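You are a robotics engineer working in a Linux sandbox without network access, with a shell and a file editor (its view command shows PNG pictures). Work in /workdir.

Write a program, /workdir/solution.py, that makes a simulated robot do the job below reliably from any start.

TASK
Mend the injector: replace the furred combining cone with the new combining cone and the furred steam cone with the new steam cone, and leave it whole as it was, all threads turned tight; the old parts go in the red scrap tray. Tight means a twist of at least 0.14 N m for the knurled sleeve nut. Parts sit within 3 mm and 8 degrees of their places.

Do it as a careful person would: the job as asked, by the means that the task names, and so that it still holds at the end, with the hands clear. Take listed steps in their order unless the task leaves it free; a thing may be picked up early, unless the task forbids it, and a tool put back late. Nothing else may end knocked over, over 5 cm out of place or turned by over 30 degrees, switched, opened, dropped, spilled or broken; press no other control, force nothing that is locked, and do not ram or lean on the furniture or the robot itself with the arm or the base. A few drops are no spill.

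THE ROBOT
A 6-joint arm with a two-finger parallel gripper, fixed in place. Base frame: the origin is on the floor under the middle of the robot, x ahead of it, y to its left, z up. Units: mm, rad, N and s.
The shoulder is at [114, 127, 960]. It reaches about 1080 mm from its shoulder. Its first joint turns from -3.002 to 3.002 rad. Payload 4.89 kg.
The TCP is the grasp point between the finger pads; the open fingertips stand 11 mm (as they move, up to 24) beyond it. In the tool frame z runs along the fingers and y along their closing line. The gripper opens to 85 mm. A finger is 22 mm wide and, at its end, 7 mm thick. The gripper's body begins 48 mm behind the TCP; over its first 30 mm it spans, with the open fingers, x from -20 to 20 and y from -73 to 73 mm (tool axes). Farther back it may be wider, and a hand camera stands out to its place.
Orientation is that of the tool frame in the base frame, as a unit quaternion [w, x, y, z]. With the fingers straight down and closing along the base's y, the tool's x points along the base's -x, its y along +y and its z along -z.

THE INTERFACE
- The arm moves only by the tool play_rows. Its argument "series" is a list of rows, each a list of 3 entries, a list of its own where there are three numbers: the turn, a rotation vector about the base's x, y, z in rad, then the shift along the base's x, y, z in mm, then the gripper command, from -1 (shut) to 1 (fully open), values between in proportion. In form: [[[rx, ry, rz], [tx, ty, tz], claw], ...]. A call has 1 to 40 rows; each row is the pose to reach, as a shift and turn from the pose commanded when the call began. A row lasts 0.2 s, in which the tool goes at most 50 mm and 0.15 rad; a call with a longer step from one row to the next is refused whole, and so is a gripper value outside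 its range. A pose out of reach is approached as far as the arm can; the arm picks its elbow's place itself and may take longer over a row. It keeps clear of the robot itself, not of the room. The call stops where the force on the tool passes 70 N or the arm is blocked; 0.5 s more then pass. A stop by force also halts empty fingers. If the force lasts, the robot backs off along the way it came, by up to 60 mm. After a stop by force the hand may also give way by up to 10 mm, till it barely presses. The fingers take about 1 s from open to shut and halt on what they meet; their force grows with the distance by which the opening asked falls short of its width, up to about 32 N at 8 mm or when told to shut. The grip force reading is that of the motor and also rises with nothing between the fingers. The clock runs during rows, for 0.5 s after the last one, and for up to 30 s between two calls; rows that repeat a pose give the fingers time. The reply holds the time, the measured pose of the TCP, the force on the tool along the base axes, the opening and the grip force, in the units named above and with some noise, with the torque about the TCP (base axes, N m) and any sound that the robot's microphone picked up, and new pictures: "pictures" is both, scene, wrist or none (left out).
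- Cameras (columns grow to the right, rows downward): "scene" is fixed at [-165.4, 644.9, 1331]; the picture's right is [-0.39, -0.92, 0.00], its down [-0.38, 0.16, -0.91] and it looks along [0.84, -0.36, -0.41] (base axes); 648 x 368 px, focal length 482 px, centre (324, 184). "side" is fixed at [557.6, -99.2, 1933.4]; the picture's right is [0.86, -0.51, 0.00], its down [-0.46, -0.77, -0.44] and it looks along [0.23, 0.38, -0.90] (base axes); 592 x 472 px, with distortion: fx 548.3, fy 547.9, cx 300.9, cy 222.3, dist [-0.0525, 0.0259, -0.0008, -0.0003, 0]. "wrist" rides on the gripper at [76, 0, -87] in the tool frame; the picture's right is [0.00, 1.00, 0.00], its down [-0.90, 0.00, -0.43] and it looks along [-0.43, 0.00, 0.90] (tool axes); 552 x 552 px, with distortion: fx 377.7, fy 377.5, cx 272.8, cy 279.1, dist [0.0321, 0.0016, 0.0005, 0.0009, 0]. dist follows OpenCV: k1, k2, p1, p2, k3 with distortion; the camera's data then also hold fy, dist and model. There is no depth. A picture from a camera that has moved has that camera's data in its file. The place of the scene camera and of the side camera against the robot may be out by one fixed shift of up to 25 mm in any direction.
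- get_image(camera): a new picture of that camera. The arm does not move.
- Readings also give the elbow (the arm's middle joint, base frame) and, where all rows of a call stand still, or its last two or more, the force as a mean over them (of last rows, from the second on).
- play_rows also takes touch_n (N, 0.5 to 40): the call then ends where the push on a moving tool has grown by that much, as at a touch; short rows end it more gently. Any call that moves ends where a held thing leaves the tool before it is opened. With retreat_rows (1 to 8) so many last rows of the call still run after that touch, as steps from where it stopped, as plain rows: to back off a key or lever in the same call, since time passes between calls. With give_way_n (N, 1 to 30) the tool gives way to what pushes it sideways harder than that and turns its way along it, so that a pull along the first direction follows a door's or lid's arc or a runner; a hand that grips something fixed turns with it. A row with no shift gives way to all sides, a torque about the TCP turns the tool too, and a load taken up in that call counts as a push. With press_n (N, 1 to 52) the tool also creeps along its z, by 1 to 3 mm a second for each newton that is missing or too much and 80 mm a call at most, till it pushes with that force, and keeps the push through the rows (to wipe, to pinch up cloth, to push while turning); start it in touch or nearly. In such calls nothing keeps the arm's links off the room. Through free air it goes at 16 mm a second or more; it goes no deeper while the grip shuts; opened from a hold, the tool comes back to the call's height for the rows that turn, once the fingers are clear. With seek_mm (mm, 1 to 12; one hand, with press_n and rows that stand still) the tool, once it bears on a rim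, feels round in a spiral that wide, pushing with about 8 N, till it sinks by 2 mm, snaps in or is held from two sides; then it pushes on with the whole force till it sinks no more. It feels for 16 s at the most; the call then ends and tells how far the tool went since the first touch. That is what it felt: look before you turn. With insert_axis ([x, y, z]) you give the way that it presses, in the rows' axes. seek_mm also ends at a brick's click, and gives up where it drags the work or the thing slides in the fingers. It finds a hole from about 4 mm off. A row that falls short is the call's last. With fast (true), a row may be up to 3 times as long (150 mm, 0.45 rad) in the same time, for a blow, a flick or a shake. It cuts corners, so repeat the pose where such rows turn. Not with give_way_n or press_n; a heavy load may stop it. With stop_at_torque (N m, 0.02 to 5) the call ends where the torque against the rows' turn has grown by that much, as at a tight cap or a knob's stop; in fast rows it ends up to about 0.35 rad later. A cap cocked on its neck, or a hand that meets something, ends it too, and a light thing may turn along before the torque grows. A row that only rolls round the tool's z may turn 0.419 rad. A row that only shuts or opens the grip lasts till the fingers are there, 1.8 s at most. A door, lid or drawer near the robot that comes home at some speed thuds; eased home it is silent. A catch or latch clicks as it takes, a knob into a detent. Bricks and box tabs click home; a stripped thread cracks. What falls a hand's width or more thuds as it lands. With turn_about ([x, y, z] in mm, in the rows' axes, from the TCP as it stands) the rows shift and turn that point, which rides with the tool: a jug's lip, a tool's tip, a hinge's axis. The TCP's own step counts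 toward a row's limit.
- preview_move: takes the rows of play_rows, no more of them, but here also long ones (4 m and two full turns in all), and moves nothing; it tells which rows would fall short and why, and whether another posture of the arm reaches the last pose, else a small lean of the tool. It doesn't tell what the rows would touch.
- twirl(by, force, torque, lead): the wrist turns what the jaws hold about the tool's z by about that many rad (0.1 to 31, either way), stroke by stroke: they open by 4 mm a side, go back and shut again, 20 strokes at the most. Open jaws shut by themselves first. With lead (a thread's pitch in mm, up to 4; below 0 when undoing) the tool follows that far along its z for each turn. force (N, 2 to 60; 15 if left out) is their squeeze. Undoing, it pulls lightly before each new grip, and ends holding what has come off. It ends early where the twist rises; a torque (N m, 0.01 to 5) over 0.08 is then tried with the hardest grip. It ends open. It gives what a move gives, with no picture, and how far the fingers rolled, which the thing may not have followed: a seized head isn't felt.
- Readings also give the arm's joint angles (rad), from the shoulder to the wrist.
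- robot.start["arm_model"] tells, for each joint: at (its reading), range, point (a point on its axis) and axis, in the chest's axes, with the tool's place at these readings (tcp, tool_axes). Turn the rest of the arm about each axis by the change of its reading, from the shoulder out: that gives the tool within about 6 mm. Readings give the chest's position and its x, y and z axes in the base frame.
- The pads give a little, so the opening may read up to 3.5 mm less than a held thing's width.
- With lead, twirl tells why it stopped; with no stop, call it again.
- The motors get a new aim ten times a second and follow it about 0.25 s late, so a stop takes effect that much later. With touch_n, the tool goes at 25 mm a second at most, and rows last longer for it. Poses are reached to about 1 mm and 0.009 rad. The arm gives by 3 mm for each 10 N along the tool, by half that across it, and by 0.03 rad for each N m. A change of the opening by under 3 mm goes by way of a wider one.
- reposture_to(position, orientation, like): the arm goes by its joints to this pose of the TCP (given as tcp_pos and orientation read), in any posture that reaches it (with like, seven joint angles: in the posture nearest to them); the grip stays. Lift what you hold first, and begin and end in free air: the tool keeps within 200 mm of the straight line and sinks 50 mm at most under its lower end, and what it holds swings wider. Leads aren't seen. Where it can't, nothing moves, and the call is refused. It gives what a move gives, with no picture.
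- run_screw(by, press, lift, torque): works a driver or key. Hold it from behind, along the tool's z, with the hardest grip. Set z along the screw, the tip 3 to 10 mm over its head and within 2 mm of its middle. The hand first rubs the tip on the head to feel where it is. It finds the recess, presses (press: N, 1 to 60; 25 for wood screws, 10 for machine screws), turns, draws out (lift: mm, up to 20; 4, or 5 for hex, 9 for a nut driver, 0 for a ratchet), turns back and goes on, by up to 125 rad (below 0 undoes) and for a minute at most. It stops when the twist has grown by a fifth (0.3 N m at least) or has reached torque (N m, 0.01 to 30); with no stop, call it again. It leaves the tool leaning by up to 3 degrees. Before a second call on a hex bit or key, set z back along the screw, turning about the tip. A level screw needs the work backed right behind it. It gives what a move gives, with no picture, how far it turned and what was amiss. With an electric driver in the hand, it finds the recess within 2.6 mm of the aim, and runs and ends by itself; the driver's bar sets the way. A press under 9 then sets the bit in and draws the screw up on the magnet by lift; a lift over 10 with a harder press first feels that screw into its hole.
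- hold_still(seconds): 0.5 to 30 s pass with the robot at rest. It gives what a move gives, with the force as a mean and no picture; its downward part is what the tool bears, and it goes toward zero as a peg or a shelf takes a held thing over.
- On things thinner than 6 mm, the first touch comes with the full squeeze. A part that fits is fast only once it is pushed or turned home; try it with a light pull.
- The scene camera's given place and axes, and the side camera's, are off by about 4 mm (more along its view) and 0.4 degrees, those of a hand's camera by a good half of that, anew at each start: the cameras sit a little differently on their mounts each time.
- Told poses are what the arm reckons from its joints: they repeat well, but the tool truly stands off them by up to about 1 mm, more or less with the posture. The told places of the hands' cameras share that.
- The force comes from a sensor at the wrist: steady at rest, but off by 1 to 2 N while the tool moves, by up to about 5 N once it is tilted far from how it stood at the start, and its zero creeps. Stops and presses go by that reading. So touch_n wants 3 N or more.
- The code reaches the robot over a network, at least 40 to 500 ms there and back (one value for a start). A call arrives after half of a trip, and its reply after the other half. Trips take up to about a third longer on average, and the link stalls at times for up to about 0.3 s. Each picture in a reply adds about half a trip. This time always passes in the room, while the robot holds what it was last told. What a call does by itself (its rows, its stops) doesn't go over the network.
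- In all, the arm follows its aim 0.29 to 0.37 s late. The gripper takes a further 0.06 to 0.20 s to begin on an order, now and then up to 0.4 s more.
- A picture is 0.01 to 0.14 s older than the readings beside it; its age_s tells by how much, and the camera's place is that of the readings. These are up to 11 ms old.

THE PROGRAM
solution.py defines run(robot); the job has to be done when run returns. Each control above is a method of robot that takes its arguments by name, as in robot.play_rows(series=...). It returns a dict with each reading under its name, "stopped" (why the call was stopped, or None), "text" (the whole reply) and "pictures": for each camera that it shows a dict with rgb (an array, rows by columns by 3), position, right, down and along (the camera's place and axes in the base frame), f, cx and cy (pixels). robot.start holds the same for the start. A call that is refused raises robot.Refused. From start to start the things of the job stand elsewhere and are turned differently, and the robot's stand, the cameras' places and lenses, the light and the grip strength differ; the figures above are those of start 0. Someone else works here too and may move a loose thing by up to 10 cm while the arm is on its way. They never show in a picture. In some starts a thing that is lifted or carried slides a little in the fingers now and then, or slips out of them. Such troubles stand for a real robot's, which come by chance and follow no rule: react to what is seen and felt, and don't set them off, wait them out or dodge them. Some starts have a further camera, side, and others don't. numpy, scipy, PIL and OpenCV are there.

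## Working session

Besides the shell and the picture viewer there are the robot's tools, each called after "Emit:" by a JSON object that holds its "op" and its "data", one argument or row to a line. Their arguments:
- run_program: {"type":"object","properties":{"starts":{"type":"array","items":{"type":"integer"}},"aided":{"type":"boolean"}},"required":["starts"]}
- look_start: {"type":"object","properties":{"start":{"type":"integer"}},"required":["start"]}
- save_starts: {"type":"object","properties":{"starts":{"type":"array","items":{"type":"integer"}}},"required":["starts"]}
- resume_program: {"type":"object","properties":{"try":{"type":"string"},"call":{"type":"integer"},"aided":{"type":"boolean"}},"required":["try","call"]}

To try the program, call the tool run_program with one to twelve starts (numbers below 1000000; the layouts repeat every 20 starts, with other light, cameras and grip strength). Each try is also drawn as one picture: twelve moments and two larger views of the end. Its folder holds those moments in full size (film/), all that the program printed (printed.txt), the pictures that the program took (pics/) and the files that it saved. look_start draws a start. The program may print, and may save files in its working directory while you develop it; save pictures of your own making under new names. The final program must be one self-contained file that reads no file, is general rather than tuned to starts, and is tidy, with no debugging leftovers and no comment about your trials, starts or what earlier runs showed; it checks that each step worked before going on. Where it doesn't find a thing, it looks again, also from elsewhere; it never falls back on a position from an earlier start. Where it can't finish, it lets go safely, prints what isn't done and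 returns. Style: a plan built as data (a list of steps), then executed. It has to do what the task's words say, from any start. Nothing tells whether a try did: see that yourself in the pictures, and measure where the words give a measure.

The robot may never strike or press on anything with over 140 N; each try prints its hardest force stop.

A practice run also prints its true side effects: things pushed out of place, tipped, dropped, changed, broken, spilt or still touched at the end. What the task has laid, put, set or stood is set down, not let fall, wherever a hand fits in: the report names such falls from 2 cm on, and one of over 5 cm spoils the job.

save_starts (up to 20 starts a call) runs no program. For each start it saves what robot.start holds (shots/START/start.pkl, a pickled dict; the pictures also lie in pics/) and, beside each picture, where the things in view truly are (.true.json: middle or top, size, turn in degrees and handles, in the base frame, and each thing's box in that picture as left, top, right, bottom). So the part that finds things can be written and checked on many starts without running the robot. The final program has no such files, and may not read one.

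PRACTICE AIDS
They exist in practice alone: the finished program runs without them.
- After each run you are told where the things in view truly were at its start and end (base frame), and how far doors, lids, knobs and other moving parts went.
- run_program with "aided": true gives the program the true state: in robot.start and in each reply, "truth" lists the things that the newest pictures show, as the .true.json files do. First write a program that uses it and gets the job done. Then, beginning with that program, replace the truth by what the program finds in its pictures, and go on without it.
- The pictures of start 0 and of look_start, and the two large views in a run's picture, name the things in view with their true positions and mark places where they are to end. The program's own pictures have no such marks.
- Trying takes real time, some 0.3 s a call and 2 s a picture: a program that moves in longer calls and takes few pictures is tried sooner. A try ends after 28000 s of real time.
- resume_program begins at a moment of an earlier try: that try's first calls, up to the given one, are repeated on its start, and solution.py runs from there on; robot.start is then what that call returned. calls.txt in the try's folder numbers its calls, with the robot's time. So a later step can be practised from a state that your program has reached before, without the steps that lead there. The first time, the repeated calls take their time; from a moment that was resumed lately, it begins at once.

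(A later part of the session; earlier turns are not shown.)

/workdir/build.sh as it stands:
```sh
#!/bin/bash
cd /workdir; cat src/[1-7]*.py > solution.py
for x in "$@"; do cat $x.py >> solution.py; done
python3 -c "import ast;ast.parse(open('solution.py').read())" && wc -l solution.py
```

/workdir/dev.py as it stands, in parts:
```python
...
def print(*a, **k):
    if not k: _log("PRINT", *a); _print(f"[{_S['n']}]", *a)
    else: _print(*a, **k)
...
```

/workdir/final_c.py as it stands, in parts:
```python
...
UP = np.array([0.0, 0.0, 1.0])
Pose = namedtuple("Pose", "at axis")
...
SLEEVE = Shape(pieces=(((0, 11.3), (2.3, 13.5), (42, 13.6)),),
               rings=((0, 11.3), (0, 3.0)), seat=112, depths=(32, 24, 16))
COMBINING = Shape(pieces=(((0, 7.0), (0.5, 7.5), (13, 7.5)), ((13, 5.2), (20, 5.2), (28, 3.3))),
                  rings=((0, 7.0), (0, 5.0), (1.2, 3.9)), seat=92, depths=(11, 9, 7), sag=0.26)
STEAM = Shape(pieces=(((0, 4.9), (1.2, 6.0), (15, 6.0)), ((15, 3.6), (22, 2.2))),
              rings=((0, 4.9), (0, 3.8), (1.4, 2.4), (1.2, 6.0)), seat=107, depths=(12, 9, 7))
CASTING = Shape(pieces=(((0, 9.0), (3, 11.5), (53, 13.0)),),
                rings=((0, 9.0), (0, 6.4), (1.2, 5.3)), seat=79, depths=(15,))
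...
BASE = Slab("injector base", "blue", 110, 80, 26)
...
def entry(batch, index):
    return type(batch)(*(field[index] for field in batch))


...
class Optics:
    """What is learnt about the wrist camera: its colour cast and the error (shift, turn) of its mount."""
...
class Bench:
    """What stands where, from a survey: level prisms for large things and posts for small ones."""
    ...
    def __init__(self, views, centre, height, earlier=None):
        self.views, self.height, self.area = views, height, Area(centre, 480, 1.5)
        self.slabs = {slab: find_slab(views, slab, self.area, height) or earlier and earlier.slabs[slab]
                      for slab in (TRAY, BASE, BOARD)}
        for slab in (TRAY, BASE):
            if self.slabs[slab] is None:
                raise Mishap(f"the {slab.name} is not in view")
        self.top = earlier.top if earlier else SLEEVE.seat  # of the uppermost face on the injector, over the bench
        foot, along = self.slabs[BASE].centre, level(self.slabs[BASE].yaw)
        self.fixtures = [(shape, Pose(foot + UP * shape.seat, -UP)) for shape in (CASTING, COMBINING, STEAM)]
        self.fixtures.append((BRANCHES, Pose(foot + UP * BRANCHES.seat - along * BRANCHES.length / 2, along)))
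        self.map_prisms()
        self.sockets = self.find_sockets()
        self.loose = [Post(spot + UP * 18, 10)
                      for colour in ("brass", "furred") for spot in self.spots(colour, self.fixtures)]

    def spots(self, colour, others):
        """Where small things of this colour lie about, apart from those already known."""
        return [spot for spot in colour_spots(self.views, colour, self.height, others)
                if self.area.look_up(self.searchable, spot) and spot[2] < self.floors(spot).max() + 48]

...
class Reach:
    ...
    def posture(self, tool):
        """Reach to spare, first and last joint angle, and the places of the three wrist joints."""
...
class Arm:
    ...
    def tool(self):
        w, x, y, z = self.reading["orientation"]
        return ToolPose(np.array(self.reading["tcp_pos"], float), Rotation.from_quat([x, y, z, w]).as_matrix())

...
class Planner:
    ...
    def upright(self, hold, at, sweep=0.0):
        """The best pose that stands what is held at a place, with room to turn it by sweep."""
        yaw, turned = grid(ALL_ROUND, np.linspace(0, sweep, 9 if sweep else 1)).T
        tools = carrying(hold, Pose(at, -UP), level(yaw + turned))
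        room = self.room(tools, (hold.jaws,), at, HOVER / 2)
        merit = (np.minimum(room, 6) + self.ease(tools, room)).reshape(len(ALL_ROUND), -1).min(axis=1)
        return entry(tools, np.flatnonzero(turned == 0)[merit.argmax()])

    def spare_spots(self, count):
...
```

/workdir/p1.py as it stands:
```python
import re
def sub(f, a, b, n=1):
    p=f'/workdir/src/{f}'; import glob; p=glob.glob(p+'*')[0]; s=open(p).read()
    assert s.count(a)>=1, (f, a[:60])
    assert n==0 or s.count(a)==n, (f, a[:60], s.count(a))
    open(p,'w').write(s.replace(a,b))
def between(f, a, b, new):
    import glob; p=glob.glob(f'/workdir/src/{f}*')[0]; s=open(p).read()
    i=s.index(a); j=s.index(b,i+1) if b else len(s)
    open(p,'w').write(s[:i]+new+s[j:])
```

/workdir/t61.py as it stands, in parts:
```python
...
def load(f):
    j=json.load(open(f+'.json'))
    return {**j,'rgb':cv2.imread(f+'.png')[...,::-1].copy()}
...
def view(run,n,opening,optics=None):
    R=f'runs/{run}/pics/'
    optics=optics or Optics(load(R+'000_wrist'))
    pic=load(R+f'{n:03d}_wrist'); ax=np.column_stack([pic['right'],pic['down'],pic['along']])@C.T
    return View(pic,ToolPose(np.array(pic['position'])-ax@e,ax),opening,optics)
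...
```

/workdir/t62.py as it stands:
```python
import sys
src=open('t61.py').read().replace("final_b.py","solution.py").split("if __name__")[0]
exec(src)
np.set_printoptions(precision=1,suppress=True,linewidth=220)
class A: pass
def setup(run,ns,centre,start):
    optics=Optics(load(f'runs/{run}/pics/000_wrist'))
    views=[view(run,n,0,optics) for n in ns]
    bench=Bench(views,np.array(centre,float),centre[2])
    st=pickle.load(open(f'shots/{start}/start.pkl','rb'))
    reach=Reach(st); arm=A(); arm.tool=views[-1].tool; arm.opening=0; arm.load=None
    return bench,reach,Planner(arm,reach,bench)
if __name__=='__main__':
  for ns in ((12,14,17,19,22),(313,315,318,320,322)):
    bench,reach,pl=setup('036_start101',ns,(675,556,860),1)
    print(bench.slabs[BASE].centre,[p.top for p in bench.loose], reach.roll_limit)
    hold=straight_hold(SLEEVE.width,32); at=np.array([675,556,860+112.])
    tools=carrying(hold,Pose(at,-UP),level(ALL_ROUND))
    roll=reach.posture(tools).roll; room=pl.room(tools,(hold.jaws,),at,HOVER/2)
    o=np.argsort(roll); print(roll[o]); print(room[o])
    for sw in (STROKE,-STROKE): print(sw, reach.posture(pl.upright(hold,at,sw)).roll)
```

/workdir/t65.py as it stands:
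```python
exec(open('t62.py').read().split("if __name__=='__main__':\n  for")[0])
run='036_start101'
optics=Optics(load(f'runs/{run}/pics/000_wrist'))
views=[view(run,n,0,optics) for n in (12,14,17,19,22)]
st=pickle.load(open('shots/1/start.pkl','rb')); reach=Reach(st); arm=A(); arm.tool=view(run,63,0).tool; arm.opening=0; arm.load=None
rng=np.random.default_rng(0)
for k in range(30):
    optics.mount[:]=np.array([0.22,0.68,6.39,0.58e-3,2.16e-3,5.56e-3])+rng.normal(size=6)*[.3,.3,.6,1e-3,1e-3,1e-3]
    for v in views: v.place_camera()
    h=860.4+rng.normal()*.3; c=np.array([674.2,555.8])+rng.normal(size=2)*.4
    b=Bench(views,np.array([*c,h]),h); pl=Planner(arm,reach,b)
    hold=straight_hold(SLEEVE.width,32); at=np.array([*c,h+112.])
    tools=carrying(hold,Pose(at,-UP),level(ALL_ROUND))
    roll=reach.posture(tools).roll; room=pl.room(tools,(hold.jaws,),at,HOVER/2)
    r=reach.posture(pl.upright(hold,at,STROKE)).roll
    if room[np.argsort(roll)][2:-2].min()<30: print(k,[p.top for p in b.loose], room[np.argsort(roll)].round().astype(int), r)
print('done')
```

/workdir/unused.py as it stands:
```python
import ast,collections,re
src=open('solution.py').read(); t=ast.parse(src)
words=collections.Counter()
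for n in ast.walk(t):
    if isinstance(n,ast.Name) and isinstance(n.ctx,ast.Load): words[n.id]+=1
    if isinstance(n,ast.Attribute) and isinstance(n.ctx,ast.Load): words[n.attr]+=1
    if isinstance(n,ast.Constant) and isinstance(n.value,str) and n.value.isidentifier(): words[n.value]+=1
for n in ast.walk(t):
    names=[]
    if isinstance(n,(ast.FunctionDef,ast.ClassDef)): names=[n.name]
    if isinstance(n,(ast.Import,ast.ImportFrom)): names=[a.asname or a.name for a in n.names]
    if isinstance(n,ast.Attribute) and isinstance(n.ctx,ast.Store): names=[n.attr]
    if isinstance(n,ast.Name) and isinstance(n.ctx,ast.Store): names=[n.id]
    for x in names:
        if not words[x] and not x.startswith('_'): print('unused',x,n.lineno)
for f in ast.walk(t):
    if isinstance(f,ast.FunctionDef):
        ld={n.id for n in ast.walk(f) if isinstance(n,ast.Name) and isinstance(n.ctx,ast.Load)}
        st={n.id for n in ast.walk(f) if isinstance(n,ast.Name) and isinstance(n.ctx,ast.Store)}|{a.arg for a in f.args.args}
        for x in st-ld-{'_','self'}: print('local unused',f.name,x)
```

View /workdir/viz/m.png

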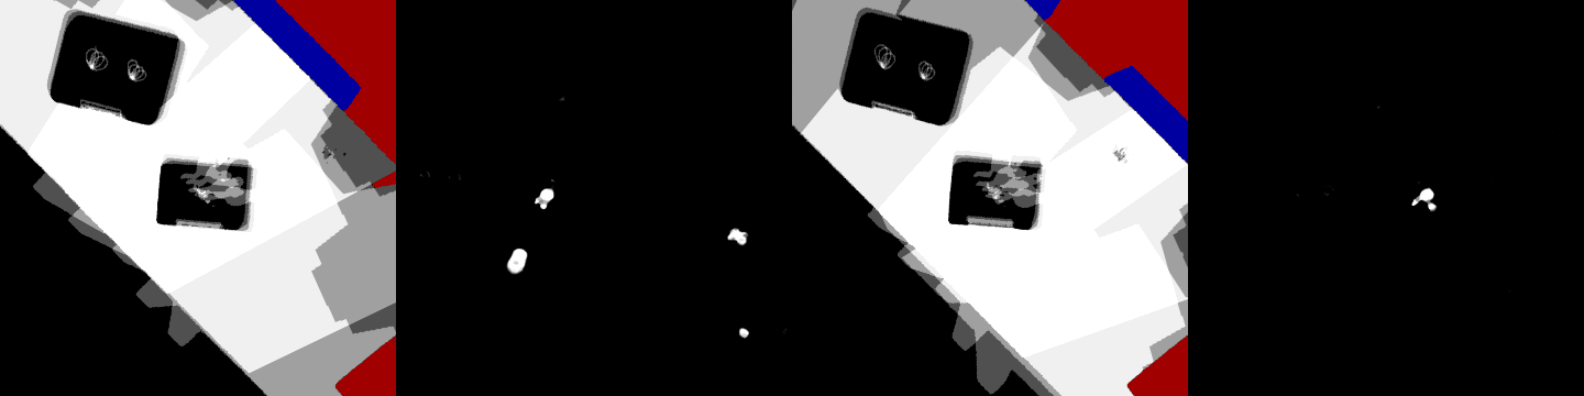

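```bash
cd /workdir && cp -r src src_036 && python3 - <<'EOF'
from p1 import *
sub('5', '''        return entry(tools, np.flatnonzero(turned == 0)[merit.argmax()])
''', '''        starts = entry(tools, turned == 0)
        roll = self.reach.posture(starts).roll
        merit[np.maximum(np.abs(roll), np.abs(roll - sweep)) > self.reach.roll_limit - 0.1] = -np.inf
        return entry(starts, merit.argmax())
''')
EOF
./build.sh && python3 t65.py 2>&1 | tail -5 | sed 's/.*\] //' 
python3 - <<'EOF'
import sys; sys.path.insert(0,'/workdir')
from p1 import *
sub('3', '''        self.fixtures = [(shape, Pose(foot + UP * shape.seat, -UP)) for shape in (CASTING, COMBINING, STEAM)]
''', '''        stacked = (CASTING, SLEEVE) if self.top > STEAM.seat + 2 else (CASTING, COMBINING, STEAM)
        self.fixtures = [(shape, Pose(foot + UP * shape.seat, -UP)) for shape in stacked]
''')
EOF
cd /workdir && ./build.sh && python3 t65.py 2>&1 | tail -5; python3 unused.py; awk 'length>120' solution.py | wc -l; diff final_c.py solution.py
```

```text
1610 solution.py
1.619877463932366
1.6199931491793973
1.6202042176890923
done
1611 solution.py
done
unused run 1601
local unused footprints count
0
685c685,686
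<         self.fixtures = [(shape, Pose(foot + UP * shape.seat, -UP)) for shape in (CASTING, COMBINING, STEAM)]
---
>         stacked = (CASTING, SLEEVE) if self.top > STEAM.seat + 2 else (CASTING, COMBINING, STEAM)
>         self.fixtures = [(shape, Pose(foot + UP * shape.seat, -UP)) for shape in stacked]
1104c1105,1108
<         return entry(tools, np.flatnonzero(turned == 0)[merit.argmax()])
---
>         starts = entry(tools, turned == 0)
>         roll = self.reach.posture(starts).roll
>         merit[np.maximum(np.abs(roll), np.abs(roll - sweep)) > self.reach.roll_limit - 0.1] = -np.inf
>         return entry(starts, merit.argmax())
```

```bash
cd /workdir && cat > t67.py <<'EOF'
exec(open('t62.py').read().split("if __name__=='__main__':\n  for")[0])
import os
for R in sorted(glob.glob('runs/032_*')+glob.glob('runs/036_*')):
    run=os.path.basename(R); s=int(run.split('start')[1])
    optics=Optics(load(R+'/pics/000_wrist'))
    ns=sorted(int(os.path.basename(f)[:3]) for f in glob.glob(R+'/pics/*_wrist.json'))[1:22]
    vs=[view(run,n,0,optics) for n in ns]
    k=next(i for i,v in enumerate(vs) if v.tool.tcp[2]<1150); views=vs[k-5:k]
    T={}
    for f in glob.glob(f'shots/{s%20}/pics/*.true.json'):
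        j=json.load(open(f)); j=j if isinstance(j,list) else j.get('things',j)
        for t in j:
            if 'centre' in t: T[t['name']]=np.array(t['centre'])
    if 'injector body' not in T: print(run,'no truth'); continue
    c=T['injector body'].copy(); c[2]=860
    b=Bench(views,c,860.); foot=b.slabs[BASE].centre
    old=[(sh,Pose(foot+UP*sh.seat,-UP)) for sh in (CASTING,COMBINING,STEAM)]+b.fixtures[-1:]
    out=[]
    for fx in (old,b.fixtures):
        sp=b.spots('brass',fx)
        out.append((len(sp),[int(min(np.hypot(*(p-T[n])[:2]) for p in sp)) if n in T else None for n in ('new combining cone','new steam cone')]))
    print(run,out)
EOF
python3 t67.py 2>&1 | tail -30
```

```text
032_start78 [(3, [3, 1]), (3, [3, 1])]
032_start79 [(3, [2, 2]), (3, [2, 2])]
032_start80 [(3, [1, 1]), (3, [1, 1])]
032_start81 [(3, [2, 1]), (3, [2, 1])]
032_start82 [(3, [4, 4]), (3, [4, 4])]
032_start83 [(3, [0, 1]), (3, [0, 1])]
032_start84 [(3, [1, 2]), (3, [1, 2])]
032_start85 [(3, [3, 2]), (3, [3, 2])]
032_start86 [(3, [0, 1]), (3, [0, 1])]
032_start87 [(6, [4, 1]), (6, [4, 2])]
032_start88 [(3, [1, 2]), (3, [1, 2])]
032_start89 [(3, [6, 6]), (3, [6, 6])]
036_start100 [(3, [4, 2]), (3, [4, 2])]
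036_start101 [(3, [4, 3]), (3, [4, 3])]
036_start90 [(4, [3, 2]), (4, [3, 2])]
036_start91 [(3, [1, 2]), (3, [1, 2])]
036_start92 [(3, [1, 2]), (3, [1, 2])]
036_start93 [(3, [2, 3]), (3, [2, 3])]
036_start94 [(3, [2, 2]), (3, [2, 2])]
036_start95 [(3, [2, 3]), (3, [2, 3])]
036_start96 [(3, [6, 10]), (3, [6, 10])]
036_start97 [(3, [7, 8]), (3, [7, 8])]
036_start98 [(3, [9, 8]), (3, [9, 8])]
036_start99 [(3, [1, 1]), (3, [1, 1])]
```

```bash
cd /workdir && ./build.sh && cp solution.py final_d.py && md5sum solution.py
```

```text
1611 solution.py
7e695d5c660e87296e74e93782be25e1  solution.py
```

Emit:
{"op": "run_program", "data": {
  "starts": [102,103,104,105,106,107,108,109,110,111,112,113]
}}

```text
start 102: the program ran to its end; ended at 599 s after 244 calls; force stops 0; side effects: none; picture: runs/039_start102/film.png
truly, at the start (base frame, mm): injector body middle [658.0, 585.0, 899.0], turned -82.0 degrees; new combining cone middle [747.0, 309.0, 874.0], turned -2.0 degrees; new steam cone middle [774.0, 390.0, 871.0], turned 95.0 degrees; knurled sleeve nut middle [658.0, 585.0, 951.0], turned -82.0 degrees; red scrap tray top [489.0, 691.0, 864.0], turned 130.0 degrees; cone board middle [696.0, 390.0, 873.0], turned -43.0 degrees
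truly, at the end (base frame, mm): injector body middle [658.0, 585.0, 899.0], turned -82.0 degrees; new combining cone middle [658.0, 585.0, 938.0], turned 13.0 degrees; new steam cone middle [658.0, 585.0, 956.0], turned 125.0 degrees; knurled sleeve nut middle [658.0, 585.0, 951.0], turned 109.0 degrees; furred combining cone middle [471.0, 712.0, 878.0], turned -7.0 degrees; furred steam cone middle [507.0, 669.0, 875.0], turned -81.0 degrees; red scrap tray top [489.0, 691.0, 864.0], turned 130.0 degrees; cone board middle [696.0, 390.0, 873.0], turned -43.0 degrees; red scrap tray middle [489.0, 691.0, 874.0], turned -50.0 degrees
truly, parts that move: whistle valve lever turns from 0 (shut) to 12 (open) degrees: -0 at the start, -0 to -0 on the way, -0 at the end; cross slide handwheel turns from 0 (shut) to 360 (open) degrees: 0 at the start, 0 to 0 on the way, 0 at the end; tool post lever turns from 0 (shut) to 90 (open) degrees: 0 at the start, 0 to 0 on the way, 0 at the end; large carriage handwheel turns from 0 (shut) to 360 (open) degrees: -0 at the start, -0 to -0 on the way, -0 at the end; feed lever turns from 0 (shut) to 50 (open) degrees: 0 at the start, 0 to 0 on the way, 0 at the end; top slide slides from -8 (shut) to 30 (open) mm: -0 at the start, -0 to -0 on the way, -0 at the end; small top slide handwheel turns from 0 (shut) to 360 (open) degrees: -0 at the start, -0 to -0 on the way, -0 at the end; cross slide slides from -20 (shut) to 12 (open) mm: 0 at the start, 0 to 0 on the way, 0 at the end
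The injector is mended.

start 103: the program ran to its end; ended at 666 s after 284 calls; force stops 0; side effects: none; picture: runs/039_start103/film.png
truly, at the start (base frame, mm): injector body middle [600.0, 666.0, 899.0], turned -36.0 degrees; new combining cone middle [613.0, 417.0, 884.0], turned -161.0 degrees; new steam cone middle [477.0, 455.0, 871.0], turned -18.0 degrees; knurled sleeve nut middle [600.0, 666.0, 951.0], turned -36.0 degrees; red scrap tray top [479.0, 599.0, 864.0], turned 142.0 degrees; red scrap tray middle [479.0, 599.0, 874.0], turned -38.0 degrees
truly, at the end (base frame, mm): injector body middle [600.0, 666.0, 899.0], turned -36.0 degrees; new combining cone middle [600.0, 667.0, 938.0], turned -146.0 degrees; new steam cone middle [599.0, 667.0, 956.0], turned -22.0 degrees; knurled sleeve nut middle [600.0, 666.0, 951.0], turned 62.0 degrees; furred combining cone middle [457.0, 616.0, 878.0], turned -49.0 degrees; furred steam cone middle [501.0, 583.0, 875.0], turned -81.0 degrees; red scrap tray top [479.0, 599.0, 864.0], turned 142.0 degrees; red scrap tray middle [479.0, 599.0, 874.0], turned -38.0 degrees; cone board middle [691.0, 399.0, 873.0], turned -40.0 degrees; cross slide handwheel middle [764.0, 695.0, 998.0], turned to 0.0 degrees (shut 0.0, open 360.0); union nut middle [431.0, 827.0, 888.0], turned -33.0 degrees; whistle valve lever middle [418.0, 836.0, 893.0], turned to -0.0 degrees (shut 0.0, open 12.0); whistle valve middle [432.0, 827.0, 875.0], turned -33.0 degrees
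truly, parts that move: whistle valve lever turns from 0 (shut) to 12 (open) degrees: -0 at the start, -0 to -0 on the way, -0 at the end; speed dial turns from -120 (shut) to 120 (open) degrees: 40 at the start, 40 to 40 on the way, 40 at the end; direction switch turns from -45 (shut) to 45 (open) degrees: 45 at the start, 45 to 45 on the way, 45 at the end; cross slide handwheel turns from 0 (shut) to 360 (open) degrees: 0 at the start, 0 to 0 on the way, 0 at the end; tool post lever turns from 0 (shut) to 90 (open) degrees: 0 at the start, 0 to 0 on the way, 0 at the end; red stop button slides from 0 (shut) to 5 (open) mm: -0 at the start, -0 to -0 on the way, -0 at the end; large carriage handwheel turns from 0 (shut) to 360 (open) degrees: -0 at the start, -0 to -0 on the way, -0 at the end; top slide slides from -8 (shut) to 30 (open) mm: -0 at the start, -0 to -0 on the way, -0 at the end
screw the sleeve nut on tight: the sleeve nut does not go on
The injector is mended.

start 104: the program ran to its end; ended at 650 s after 259 calls; force stops 0; side effects: none; picture: runs/039_start104/film.png
truly, at the start (base frame, mm): injector body middle [652.0, 513.0, 899.0], turned -36.0 degrees; new combining cone middle [773.0, 369.0, 884.0], turned 12.0 degrees; new steam cone middle [841.0, 329.0, 866.0], turned -145.0 degrees; knurled sleeve nut middle [652.0, 513.0, 951.0], turned -36.0 degrees; red scrap tray top [537.0, 644.0, 864.0], turned 126.0 degrees; cone board middle [737.0, 367.0, 873.0], turned -42.0 degrees
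truly, at the end (base frame, mm): injector body middle [652.0, 513.0, 899.0], turned -36.0 degrees; new combining cone middle [651.0, 513.0, 938.0], turned 27.0 degrees; new steam cone middle [652.0, 513.0, 956.0], turned -23.0 degrees; knurled sleeve nut middle [652.0, 513.0, 951.0], turned 170.0 degrees; furred combining cone middle [522.0, 667.0, 878.0], turned 24.0 degrees; furred steam cone middle [554.0, 622.0, 875.0], turned 24.0 degrees; red scrap tray top [537.0, 644.0, 864.0], turned 126.0 degrees; cone board middle [737.0, 367.0, 873.0], turned -42.0 degrees; red scrap tray middle [537.0, 644.0, 874.0], turned -54.0 degrees
truly, parts that move: whistle valve lever turns from 0 (shut) to 12 (open) degrees: -0 at the start, -0 to -0 on the way, -0 at the end; cross slide handwheel turns from 0 (shut) to 360 (open) degrees: 0 at the start, 0 to 0 on the way, 0 at the end; large carriage handwheel turns from 0 (shut) to 360 (open) degrees: -0 at the start, -0 to -0 on the way, -0 at the end; feed lever turns from 0 (shut) to 50 (open) degrees: 0 at the start, 0 to 0 on the way, 0 at the end; tool post lever turns from 0 (shut) to 90 (open) degrees: 0 at the start, 0 to 0 on the way, 0 at the end; top slide slides from -8 (shut) to 30 (open) mm: -0 at the start, -0 to -0 on the way, -0 at the end; small top slide handwheel turns from 0 (shut) to 360 (open) degrees: -0 at the start, -0 to -0 on the way, -0 at the end; cross slide slides from -20 (shut) to 12 (open) mm: 0 at the start, 0 to 0 on the way, 0 at the end
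The injector is mended.

start 105: the program ran to its end; ended at 850 s after 329 calls; force stops 0; side effects: none; picture: runs/039_start105/film.png
truly, at the start (base frame, mm): injector body middle [588.0, 581.0, 899.0], turned -4.0 degrees; new combining cone middle [480.0, 558.0, 874.0], turned 43.0 degrees; new steam cone middle [711.0, 371.0, 881.0], turned -129.0 degrees; knurled sleeve nut middle [588.0, 581.0, 951.0], turned -4.0 degrees; red scrap tray top [437.0, 738.0, 864.0], turned 116.0 degrees; cone board middle [664.0, 424.0, 873.0], turned -46.0 degrees
truly, at the end (base frame, mm): injector body middle [588.0, 581.0, 899.0], turned -4.0 degrees; new combining cone middle [588.0, 581.0, 938.0], turned -77.0 degrees; new steam cone middle [588.0, 582.0, 956.0], turned 58.0 degrees; knurled sleeve nut middle [588.0, 581.0, 951.0], turned 139.0 degrees; furred combining cone middle [425.0, 766.0, 878.0], turned 41.0 degrees; furred steam cone middle [449.0, 716.0, 875.0], turned 56.0 degrees; red scrap tray top [437.0, 738.0, 864.0], turned 116.0 degrees; cone board middle [664.0, 424.0, 873.0], turned -46.0 degrees; red scrap tray middle [437.0, 738.0, 874.0], turned -64.0 degrees
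truly, parts that move: whistle valve lever turns from 0 (shut) to 12 (open) degrees: -0 at the start, -0 to -0 on the way, -0 at the end; cross slide handwheel turns from 0 (shut) to 360 (open) degrees: 0 at the start, 0 to 0 on the way, 0 at the end; large carriage handwheel turns from 0 (shut) to 360 (open) degrees: -0 at the start, -0 to -0 on the way, -0 at the end; feed lever turns from 0 (shut) to 50 (open) degrees: 0 at the start, 0 to 0 on the way, 0 at the end; tool post lever turns from 0 (shut) to 90 (open) degrees: 0 at the start, 0 to 0 on the way, 0 at the end; top slide slides from -8 (shut) to 30 (open) mm: -0 at the start, -0 to -0 on the way, -0 at the end; small top slide handwheel turns from 0 (shut) to 360 (open) degrees: -0 at the start, -0 to -0 on the way, -0 at the end; cross slide slides from -20 (shut) to 12 (open) mm: 0 at the start, 0 to 0 on the way, 0 at the end
fit the new steam cone: the new steam cone slipped out of the fingers
fit the new steam cone: the new steam cone slipped out of the fingers
The injector is mended.

start 106: the program ran to its end; ended at 735 s after 290 calls; force stops 0; side effects: none; picture: runs/039_start106/film.png
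truly, at the start (base frame, mm): injector body middle [610.0, 541.0, 899.0], turned -77.0 degrees; new combining cone middle [580.0, 436.0, 874.0], turned 12.0 degrees; new steam cone middle [764.0, 459.0, 871.0], turned -34.0 degrees; knurled sleeve nut middle [610.0, 541.0, 951.0], turned -77.0 degrees; red scrap tray top [500.0, 704.0, 864.0], turned 154.0 degrees
truly, at the end (base frame, mm): injector body middle [610.0, 541.0, 899.0], turned -77.0 degrees; new combining cone middle [610.0, 541.0, 938.0], turned -107.0 degrees; new steam cone middle [610.0, 541.0, 956.0], turned -32.0 degrees; knurled sleeve nut middle [610.0, 541.0, 951.0], turned 48.0 degrees; furred combining cone middle [478.0, 713.0, 878.0], turned -77.0 degrees; furred steam cone middle [527.0, 693.0, 875.0], turned -136.0 degrees; red scrap tray top [500.0, 704.0, 864.0], turned 154.0 degrees; cone board middle [732.0, 383.0, 873.0], turned -49.0 degrees; red scrap tray middle [500.0, 704.0, 874.0], turned -26.0 degrees
truly, parts that move: whistle valve lever turns from 0 (shut) to 12 (open) degrees: -0 at the start, -0 to -0 on the way, -0 at the end; cross slide handwheel turns from 0 (shut) to 360 (open) degrees: 0 at the start, 0 to 0 on the way, 0 at the end; large carriage handwheel turns from 0 (shut) to 360 (open) degrees: -0 at the start, -0 to -0 on the way, -0 at the end; feed lever turns from 0 (shut) to 50 (open) degrees: 0 at the start, 0 to 0 on the way, 0 at the end; tool post lever turns from 0 (shut) to 90 (open) degrees: 0 at the start, 0 to 0 on the way, 0 at the end; top slide slides from -8 (shut) to 30 (open) mm: -0 at the start, -0 to -0 on the way, -0 at the end; small top slide handwheel turns from 0 (shut) to 360 (open) degrees: -0 at the start, -0 to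 -0 on the way, -0 at the end; cross slide slides from -20 (shut) to 12 (open) mm: 0 at the start, 0 to 0 on the way, 0 at the end
fit the new combining cone: a part is no longer where it was
The injector is mended.

start 107: the program ran to its end; ended at 640 s after 252 calls; force stops 0; side effects: none; picture: runs/039_start107/film.png
truly, at the start (base frame, mm): injector body middle [634.0, 563.0, 899.0], turned -37.0 degrees; new combining cone middle [841.0, 420.0, 874.0], turned 57.0 degrees; new steam cone middle [680.0, 646.0, 871.0], turned 176.0 degrees; knurled sleeve nut middle [634.0, 563.0, 951.0], turned -37.0 degrees; red scrap tray top [499.0, 736.0, 864.0], turned 147.0 degrees; cone board middle [751.0, 432.0, 873.0], turned -29.0 degrees
truly, at the end (base frame, mm): injector body middle [634.0, 563.0, 899.0], turned -37.0 degrees; new combining cone middle [634.0, 564.0, 938.0], turned 87.0 degrees; new steam cone middle [634.0, 564.0, 956.0], turned 177.0 degrees; knurled sleeve nut middle [634.0, 563.0, 951.0], turned -146.0 degrees; furred combining cone middle [476.0, 753.0, 878.0], turned -52.0 degrees; furred steam cone middle [522.0, 722.0, 875.0], turned -96.0 degrees; red scrap tray top [499.0, 736.0, 864.0], turned 147.0 degrees; cone board middle [751.0, 432.0, 873.0], turned -29.0 degrees; red scrap tray middle [499.0, 736.0, 874.0], turned -33.0 degrees
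truly, parts that move: whistle valve lever turns from 0 (shut) to 12 (open) degrees: -0 at the start, -0 to -0 on the way, -0 at the end; cross slide handwheel turns from 0 (shut) to 360 (open) degrees: 0 at the start, 0 to 0 on the way, 0 at the end; large carriage handwheel turns from 0 (shut) to 360 (open) degrees: -0 at the start, -0 to -0 on the way, -0 at the end; feed lever turns from 0 (shut) to 50 (open) degrees: 0 at the start, 0 to 0 on the way, 0 at the end; tool post lever turns from 0 (shut) to 90 (open) degrees: 0 at the start, 0 to 0 on the way, 0 at the end; top slide slides from -8 (shut) to 30 (open) mm: -0 at the start, -0 to -0 on the way, -0 at the end; small top slide handwheel turns from 0 (shut) to 360 (open) degrees: -0 at the start, -0 to -0 on the way, -0 at the end; cross slide slides from -20 (shut) to 12 (open) mm: 0 at the start, 0 to 0 on the way, 0 at the end
The injector is mended.

start 108: the program ran to its end; ended at 580 s after 245 calls; force stops 0; side effects: none; picture: runs/039_start108/film.png
truly, at the start (base frame, mm): injector body middle [527.0, 626.0, 899.0], turned -44.0 degrees; new combining cone middle [679.0, 426.0, 884.0], turned 3.0 degrees; new steam cone middle [453.0, 563.0, 871.0], turned 79.0 degrees; knurled sleeve nut middle [527.0, 626.0, 951.0], turned -44.0 degrees; red scrap tray top [400.0, 754.0, 864.0], turned 148.0 degrees; cone board middle [649.0, 454.0, 873.0], turned -38.0 degrees
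truly, at the end (base frame, mm): injector body middle [527.0, 626.0, 899.0], turned -44.0 degrees; new combining cone middle [527.0, 626.0, 938.0], turned 33.0 degrees; new steam cone middle [527.0, 626.0, 956.0], turned 49.0 degrees; knurled sleeve nut middle [527.0, 626.0, 951.0], turned 113.0 degrees; furred combining cone middle [377.0, 771.0, 878.0], turned -59.0 degrees; furred steam cone middle [424.0, 743.0, 875.0], turned -104.0 degrees; red scrap tray top [400.0, 754.0, 864.0], turned 148.0 degrees; cone board middle [649.0, 454.0, 873.0], turned -38.0 degrees; red scrap tray middle [400.0, 754.0, 874.0], turned -32.0 degrees
truly, parts that move: whistle valve lever turns from 0 (shut) to 12 (open) degrees: -0 at the start, -0 to -0 on the way, -0 at the end; cross slide handwheel turns from 0 (shut) to 360 (open) degrees: 0 at the start, 0 to 0 on the way, 0 at the end; large carriage handwheel turns from 0 (shut) to 360 (open) degrees: -0 at the start, -0 to -0 on the way, -0 at the end; feed lever turns from 0 (shut) to 50 (open) degrees: 0 at the start, 0 to 0 on the way, 0 at the end; tool post lever turns from 0 (shut) to 90 (open) degrees: 0 at the start, 0 to 0 on the way, 0 at the end; top slide slides from -8 (shut) to 30 (open) mm: -0 at the start, -0 to -0 on the way, -0 at the end; tailstock clamp lever turns from 0 (shut) to 60 (open) degrees: 0 at the start, 0 to 0 on the way, 0 at the end; cross slide slides from -20 (shut) to 12 (open) mm: 0 at the start, 0 to 0 on the way, 0 at the end
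The injector is mended.

start 109: the program ran to its end; ended at 561 s after 242 calls; force stops 0; side effects: none; picture: runs/039_start109/film.png
truly, at the start (base frame, mm): injector body middle [664.0, 612.0, 899.0], turned -82.0 degrees; new combining cone middle [763.0, 333.0, 884.0], turned 110.0 degrees; new steam cone middle [729.0, 381.0, 881.0], turned -46.0 degrees; knurled sleeve nut middle [664.0, 612.0, 951.0], turned -82.0 degrees; red scrap tray top [490.0, 530.0, 864.0], turned 135.0 degrees; red scrap tray middle [490.0, 530.0, 874.0], turned -45.0 degrees
truly, at the end (base frame, mm): injector body middle [663.0, 612.0, 899.0], turned -81.0 degrees; new combining cone middle [663.0, 612.0, 938.0], turned 33.0 degrees; new steam cone middle [664.0, 613.0, 956.0], turned 29.0 degrees; knurled sleeve nut middle [663.0, 612.0, 951.0], turned 14.0 degrees; furred combining cone middle [470.0, 552.0, 878.0], turned -21.0 degrees; furred steam cone middle [509.0, 512.0, 875.0], turned -67.0 degrees; red scrap tray top [490.0, 530.0, 864.0], turned 135.0 degrees; red scrap tray middle [490.0, 530.0, 874.0], turned -45.0 degrees; cross slide handwheel middle [835.0, 625.0, 998.0], turned to 0.0 degrees (shut 0.0, open 360.0); union nut middle [502.0, 757.0, 888.0], turned -33.0 degrees; whistle valve lever middle [488.0, 765.0, 893.0], turned to -0.0 degrees (shut 0.0, open 12.0); whistle valve middle [502.0, 756.0, 875.0], turned -33.0 degrees; cone board middle [760.0, 315.0, 873.0], turned -63.0 degrees
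truly, parts that move: whistle valve lever turns from 0 (shut) to 12 (open) degrees: -0 at the start, -0 to -0 on the way, -0 at the end; speed dial turns from -120 (shut) to 120 (open) degrees: 40 at the start, 40 to 40 on the way, 40 at the end; direction switch turns from -45 (shut) to 45 (open) degrees: 45 at the start, 45 to 45 on the way, 45 at the end; red isolator switch turns from 0 (shut) to 90 (open) degrees: 90 at the start, 90 to 90 on the way, 90 at the end; green start button slides from 0 (shut) to 5 (open) mm: -0 at the start, -0 to -0 on the way, -0 at the end; red stop button slides from 0 (shut) to 5 (open) mm: -0 at the start, -0 to -0 on the way, -0 at the end; cross slide handwheel turns from 0 (shut) to 360 (open) degrees: 0 at the start, 0 to 0 on the way, 0 at the end; tool post lever turns from 0 (shut) to 90 (open) degrees: 0 at the start, 0 to 0 on the way, 0 at the end
The injector is mended.

start 110: the program ran to its end; ended at 609 s after 253 calls; force stops 0; side effects: none; picture: runs/039_start110/film.png
truly, at the start (base frame, mm): injector body middle [679.0, 605.0, 899.0], turned -28.0 degrees; new combining cone middle [479.0, 497.0, 874.0], turned -68.0 degrees; new steam cone middle [577.0, 585.0, 871.0], turned 114.0 degrees; knurled sleeve nut middle [679.0, 605.0, 951.0], turned -28.0 degrees; red scrap tray top [436.0, 608.0, 864.0], turned 138.0 degrees
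truly, at the end (base frame, mm): injector body middle [679.0, 605.0, 899.0], turned -28.0 degrees; new combining cone middle [678.0, 605.0, 938.0], turned -84.0 degrees; new steam cone middle [678.0, 605.0, 956.0], turned 24.0 degrees; knurled sleeve nut middle [679.0, 605.0, 951.0], turned -171.0 degrees; furred combining cone middle [417.0, 627.0, 878.0], turned -56.0 degrees; furred steam cone middle [457.0, 590.0, 875.0], turned -83.0 degrees; red scrap tray top [436.0, 608.0, 864.0], turned 138.0 degrees; red scrap tray middle [436.0, 608.0, 874.0], turned -42.0 degrees; cone board middle [676.0, 402.0, 873.0], turned -42.0 degrees; cross slide handwheel middle [729.0, 731.0, 998.0], turned to 0.0 degrees (shut 0.0, open 360.0); tool post lever middle [776.0, 812.0, 1101.0], turned to 0.0 degrees (shut 0.0, open 90.0)
truly, parts that move: whistle valve lever turns from 0 (shut) to 12 (open) degrees: -0 at the start, -0 to -0 on the way, -0 at the end; cross slide handwheel turns from 0 (shut) to 360 (open) degrees: 0 at the start, 0 to 0 on the way, 0 at the end; direction switch turns from -45 (shut) to 45 (open) degrees: 45 at the start, 45 to 45 on the way, 45 at the end; tool post lever turns from 0 (shut) to 90 (open) degrees: 0 at the start, 0 to 0 on the way, 0 at the end; speed dial turns from -120 (shut) to 120 (open) degrees: 40 at the start, 40 to 40 on the way, 40 at the end; red stop button slides from 0 (shut) to 5 (open) mm: -0 at the start, -0 to -0 on the way, -0 at the end; large carriage handwheel turns from 0 (shut) to 360 (open) degrees: -0 at the start, -0 to -0 on the way, -0 at the end; top slide slides from -8 (shut) to 30 (open) mm: -0 at the start, -0 to -0 on the way, -0 at the end
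The injector is mended.

start 111: the program ran to its end; ended at 658 s after 244 calls; force stops 0; side effects: none; picture: runs/039_start111/film.png
truly, at the start (base frame, mm): injector body middle [598.0, 667.0, 899.0], turned -45.0 degrees; new combining cone middle [667.0, 613.0, 874.0], turned 86.0 degrees; new steam cone middle [613.0, 500.0, 871.0], turned 115.0 degrees; knurled sleeve nut middle [598.0, 667.0, 951.0], turned -45.0 degrees; red scrap tray top [491.0, 796.0, 864.0], turned 133.0 degrees
truly, at the end (base frame, mm): injector body middle [598.0, 667.0, 899.0], turned -45.0 degrees; new combining cone middle [598.0, 668.0, 938.0], turned 11.0 degrees; new steam cone middle [598.0, 667.0, 956.0], turned 113.0 degrees; knurled sleeve nut middle [598.0, 667.0, 951.0], turned 65.0 degrees; furred combining cone middle [481.0, 789.0, 878.0], turned -30.0 degrees; furred steam cone middle [500.0, 768.0, 875.0], turned -45.0 degrees; red scrap tray top [491.0, 796.0, 864.0], turned 133.0 degrees; cone board middle [679.0, 509.0, 873.0], turned -45.0 degrees; red scrap tray middle [491.0, 796.0, 874.0], turned -47.0 degrees
truly, parts that move: cross slide handwheel turns from 0 (shut) to 360 (open) degrees: 0 at the start, 0 to 0 on the way, 0 at the end; large carriage handwheel turns from 0 (shut) to 360 (open) degrees: -0 at the start, -0 to -0 on the way, -0 at the end; feed lever turns from 0 (shut) to 50 (open) degrees: 0 at the start, 0 to 0 on the way, 0 at the end; tool post lever turns from 0 (shut) to 90 (open) degrees: 0 at the start, 0 to 0 on the way, 0 at the end; top slide slides from -8 (shut) to 30 (open) mm: -0 at the start, -0 to -0 on the way, -0 at the end; small top slide handwheel turns from 0 (shut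) to 360 (open) degrees: -0 at the start, -0 to -0 on the way, -0 at the end; cross slide slides from -20 (shut) to 12 (open) mm: 0 at the start, 0 to 0 on the way, 0 at the end; tailstock clamp lever turns from 0 (shut) to 60 (open) degrees: 0 at the start, 0 to 0 on the way, 0 at the end
The injector is mended.

start 112: the program ran to its end; ended at 650 s after 244 calls; force stops 0; side effects: none; picture: runs/039_start112/film.png
truly, at the start (base frame, mm): injector body middle [549.0, 624.0, 899.0], turned -85.0 degrees; new combining cone middle [570.0, 453.0, 874.0], turned -138.0 degrees; new steam cone middle [521.0, 510.0, 871.0], turned -136.0 degrees; knurled sleeve nut middle [549.0, 624.0, 951.0], turned -85.0 degrees; red scrap tray top [439.0, 754.0, 864.0], turned 150.0 degrees
truly, at the end (base frame, mm): injector body middle [549.0, 624.0, 899.0], turned -85.0 degrees; new combining cone middle [549.0, 624.0, 938.0], turned -138.0 degrees; new steam cone middle [549.0, 624.0, 956.0], turned -112.0 degrees; knurled sleeve nut middle [549.0, 624.0, 951.0], turned -11.0 degrees; furred combining cone middle [415.0, 768.0, 878.0], turned -130.0 degrees; furred steam cone middle [465.0, 741.0, 875.0], turned -70.0 degrees; red scrap tray top [439.0, 754.0, 864.0], turned 150.0 degrees; cone board middle [686.0, 500.0, 873.0], turned -29.0 degrees; red scrap tray middle [439.0, 754.0, 874.0], turned -30.0 degrees
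truly, parts that move: whistle valve lever turns from 0 (shut) to 12 (open) degrees: -0 at the start, -0 to -0 on the way, -0 at the end; cross slide handwheel turns from 0 (shut) to 360 (open) degrees: 0 at the start, 0 to 0 on the way, 0 at the end; large carriage handwheel turns from 0 (shut) to 360 (open) degrees: -0 at the start, -0 to -0 on the way, -0 at the end; feed lever turns from 0 (shut) to 50 (open) degrees: 0 at the start, 0 to 0 on the way, 0 at the end; tool post lever turns from 0 (shut) to 90 (open) degrees: 0 at the start, 0 to 0 on the way, 0 at the end; top slide slides from -8 (shut) to 30 (open) mm: -0 at the start, -0 to -0 on the way, -0 at the end; small top slide handwheel turns from 0 (shut) to 360 (open) degrees: -0 at the start, -0 to -0 on the way, -0 at the end; cross slide slides from -20 (shut) to 12 (open) mm: 0 at the start, 0 to 0 on the way, 0 at the end
The injector is mended.

start 113: the program ran to its end; ended at 640 s after 245 calls; force stops 0; side effects: none; picture: runs/039_start113/film.png
truly, at the start (base frame, mm): injector body middle [666.0, 569.0, 899.0], turned -44.0 degrees; new combining cone middle [753.0, 531.0, 874.0], turned -36.0 degrees; new steam cone middle [786.0, 318.0, 871.0], turned -144.0 degrees; knurled sleeve nut middle [666.0, 569.0, 951.0], turned -44.0 degrees; red scrap tray top [512.0, 700.0, 864.0], turned 133.0 degrees
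truly, at the end (base frame, mm): injector body middle [666.0, 568.0, 899.0], turned -44.0 degrees; new combining cone middle [665.0, 568.0, 938.0], turned -20.0 degrees; new steam cone middle [666.0, 568.0, 956.0], turned -144.0 degrees; knurled sleeve nut middle [666.0, 568.0, 951.0], turned 37.0 degrees; furred combining cone middle [493.0, 723.0, 878.0], turned 31.0 degrees; furred steam cone middle [531.0, 681.0, 875.0], turned -44.0 degrees; red scrap tray top [512.0, 700.0, 864.0], turned 133.0 degrees; red scrap tray middle [512.0, 700.0, 874.0], turned -47.0 degrees; cone board middle [803.0, 396.0, 873.0], turned -43.0 degrees
truly, parts that move: whistle valve lever turns from 0 (shut) to 12 (open) degrees: -0 at the start, -0 to -0 on the way, -0 at the end; cross slide handwheel turns from 0 (shut) to 360 (open) degrees: 0 at the start, 0 to 0 on the way, 0 at the end; large carriage handwheel turns from 0 (shut) to 360 (open) degrees: -0 at the start, -0 to -0 on the way, -0 at the end; feed lever turns from 0 (shut) to 50 (open) degrees: 0 at the start, 0 to 0 on the way, 0 at the end; tool post lever turns from 0 (shut) to 90 (open) degrees: 0 at the start, 0 to 0 on the way, 0 at the end; top slide slides from -8 (shut) to 30 (open) mm: -0 at the start, -0 to -0 on the way, -0 at the end; direction switch turns from -45 (shut) to 45 (open) degrees: 45 at the start, 45 to 45 on the way, 45 at the end; small top slide handwheel turns from 0 (shut) to 360 (open) degrees: -0 at the start, -0 to -0 on the way, -0 at the end
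The injector is mended.
```

```bash
cd /workdir; sed -n 190,240p runs/039_start103/calls.txt | tr '\n' ';'; ls runs/039_start103/pics | grep wrist.png | cut -c1-3 | tr '\n' ' '; ls runs/039_start103/film
```

```text
190 397.1 s play_rows;191 401.2 s play_rows;192 402.1 s play_rows;193 403.7 s play_rows;194 407.4 s play_rows;195 408.4 s play_rows;196 412.0 s play_rows;197 413.6 s play_rows;198 414.9 s play_rows;199 417.9 s play_rows;200 423.9 s play_rows;201 427.4 s play_rows;202 428.6 s hold_still;203 430.6 s play_rows;204 438.2 s play_rows;205 439.4 s hold_still;206 441.9 s play_rows;207 448.1 s play_rows;208 449.0 s play_rows;209 450.9 s play_rows;210 451.9 s play_rows;211 453.8 s play_rows;212 454.8 s play_rows;213 456.6 s play_rows;214 457.6 s play_rows;215 459.5 s play_rows;216 460.5 s play_rows;217 465.2 s play_rows;218 468.9 s play_rows;219 470.1 s hold_still;220 471.3 s play_rows;221 473.6 s play_rows;222 475.2 s play_rows;223 477.5 s play_rows;224 484.6 s play_rows;225 486.9 s play_rows;226 488.5 s play_rows;227 489.8 s play_rows;228 490.7 s play_rows;229 493.8 s play_rows;230 494.8 s play_rows;231 498.4 s play_rows;232 499.4 s play_rows;233 502.1 s play_rows;234 503.1 s play_rows;235 504.7 s play_rows;236 510.4 s play_rows;237 511.4 s play_rows;238 514.9 s play_rows;239 516.4 s play_rows;240 517.8 s play_rows;000 003 006 008 011 014 016 019 021 026 028 031 034 037 039 048 050 053 055 058 060 065 121 128 136 140 146 154 158 160 162 165 168 192 194 196 199 202 225 227 229 232 235 250 252 254 256 258 271 273 275 278 281 00_0s.png
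01_22s.png
02_58s.png
03_85s.png
04_113s.png
05_164s.png
06_204s.png
07_287s.png
08_357s.png
09_448s.png
10_630s.png
11_666s.png
```

```bash
cd /workdir && cat > solution.py <<'EOF'
def show(tag, r):
    print(tag, 't', r['t'], 'tcp', r['tcp_pos'], 'F', r['ft_force'], 'T', r['ft_torque'], 'w', r['gripper_width'], 'q', r['orientation'], 'STOP', r['stopped'])
    for t in r.get('truth') or []:
        if any(k in t['name'] for k in ('sleeve', 'body', 'new')): print('    TRUE', t['name'], t.get('centre'), t.get('tilt'))
def run(robot):
    r = robot.play_rows(series=[[[0,0,0],[0,0,0],-1]], pictures='both'); show('pic', r)
EOF
```

```text
(no output)
```

Emit:
{"op": "resume_program", "data": {
  "try": "039_start103",
  "call": 202,
  "aided": true
}}

```text
start 103: the program ran to its end; ended at 430 s after 1 calls; force stops 0; side effects: ij nut is still touched; picture: runs/040_start103/film.png
truly, at the start (base frame, mm): injector body middle [600.0, 666.0, 899.0], turned -36.0 degrees; new combining cone middle [613.0, 417.0, 884.0], turned -161.0 degrees; new steam cone middle [477.0, 455.0, 871.0], turned -18.0 degrees; knurled sleeve nut middle [600.0, 666.0, 951.0], turned -36.0 degrees; red scrap tray top [479.0, 599.0, 864.0], turned 142.0 degrees; red scrap tray middle [479.0, 599.0, 874.0], turned -38.0 degrees
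truly, at the end (base frame, mm): injector body middle [600.0, 666.0, 899.0], turned -36.0 degrees; new combining cone middle [600.0, 667.0, 938.0], turned -146.0 degrees; new steam cone middle [600.0, 667.0, 956.0], turned -23.0 degrees; knurled sleeve nut middle [600.0, 666.0, 955.0], turned 74.0 degrees; furred combining cone middle [457.0, 616.0, 878.0], turned -49.0 degrees; furred steam cone middle [501.0, 583.0, 875.0], turned -81.0 degrees; red scrap tray top [479.0, 599.0, 864.0], turned 142.0 degrees; cross slide handwheel middle [764.0, 695.0, 998.0], turned to 0.0 degrees (shut 0.0, open 360.0); red scrap tray middle [479.0, 599.0, 874.0], turned -38.0 degrees; large carriage handwheel middle [777.0, 731.0, 918.0], turned to -0.0 degrees (shut 0.0, open 360.0); direction switch middle [606.0, 911.0, 985.0], turned to 45.0 degrees (shut -45.0, open 45.0); feed lever middle [842.0, 670.0, 930.0], turned to 0.0 degrees (shut 0.0, open 50.0); red stop button middle [604.0, 913.0, 932.0], slid to -0.0 (shut 0.0, open 5.0); union nut middle [431.0, 827.0, 888.0], turned -33.0 degrees; tool post lever middle [811.0, 776.0, 1101.0], turned to 0.0 degrees (shut 0.0, open 90.0); whistle valve middle [432.0, 827.0, 875.0], turned -33.0 degrees
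truly, parts that move: speed dial turns from -120 (shut) to 120 (open) degrees: 40 at the start, 40 to 40 on the way, 40 at the end; direction switch turns from -45 (shut) to 45 (open) degrees: 45 at the start, 45 to 45 on the way, 45 at the end; cross slide handwheel turns from 0 (shut) to 360 (open) degrees: 0 at the start, 0 to 0 on the way, 0 at the end; tool post lever turns from 0 (shut) to 90 (open) degrees: 0 at the start, 0 to 0 on the way, 0 at the end; red stop button slides from 0 (shut) to 5 (open) mm: -0 at the start, -0 to -0 on the way, -0 at the end; large carriage handwheel turns from 0 (shut) to 360 (open) degrees: -0 at the start, -0 to -0 on the way, -0 at the end; top slide slides from -8 (shut) to 30 (open) mm: -0 at the start, -0 to -0 on the way, -0 at the end; feed lever turns from 0 (shut) to 50 (open) degrees: 0 at the start, 0 to 0 on the way, 0 at the end
pic t 429.6 tcp [600.4, 666.4, 992.9] F [-0.1, 0.2, 0.1] T [-0.05, -0.02, 0.02] w 27.2 q [-0.001, 1.0, -0.001, 0.0] STOP None
    TRUE injector body [600.0, 666.0, 899.0] 0
    TRUE new combining cone [600.0, 667.0, 938.0] 0
    TRUE new steam cone [600.0, 667.0, 956.0] 0
    TRUE knurled sleeve nut [600.0, 666.0, 955.0] 0
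```

```bash
cd /workdir && ./build.sh && md5sum solution.py; cat runs/040_start103/printed.txt; ls runs/040_start103/pics | tail -8
```

```text
1611 solution.py
7e695d5c660e87296e74e93782be25e1  solution.py
pic t 429.6 tcp [600.4, 666.4, 992.9] F [-0.1, 0.2, 0.1] T [-0.05, -0.02, 0.02] w 27.2 q [-0.001, 1.0, -0.001, 0.0] STOP None
    TRUE injector body [600.0, 666.0, 899.0] 0
    TRUE new combining cone [600.0, 667.0, 938.0] 0
    TRUE new steam cone [600.0, 667.0, 956.0] 0
    TRUE knurled sleeve nut [600.0, 666.0, 955.0] 0
245_scene.json
245_scene.png
245_wrist.json
245_wrist.png
```

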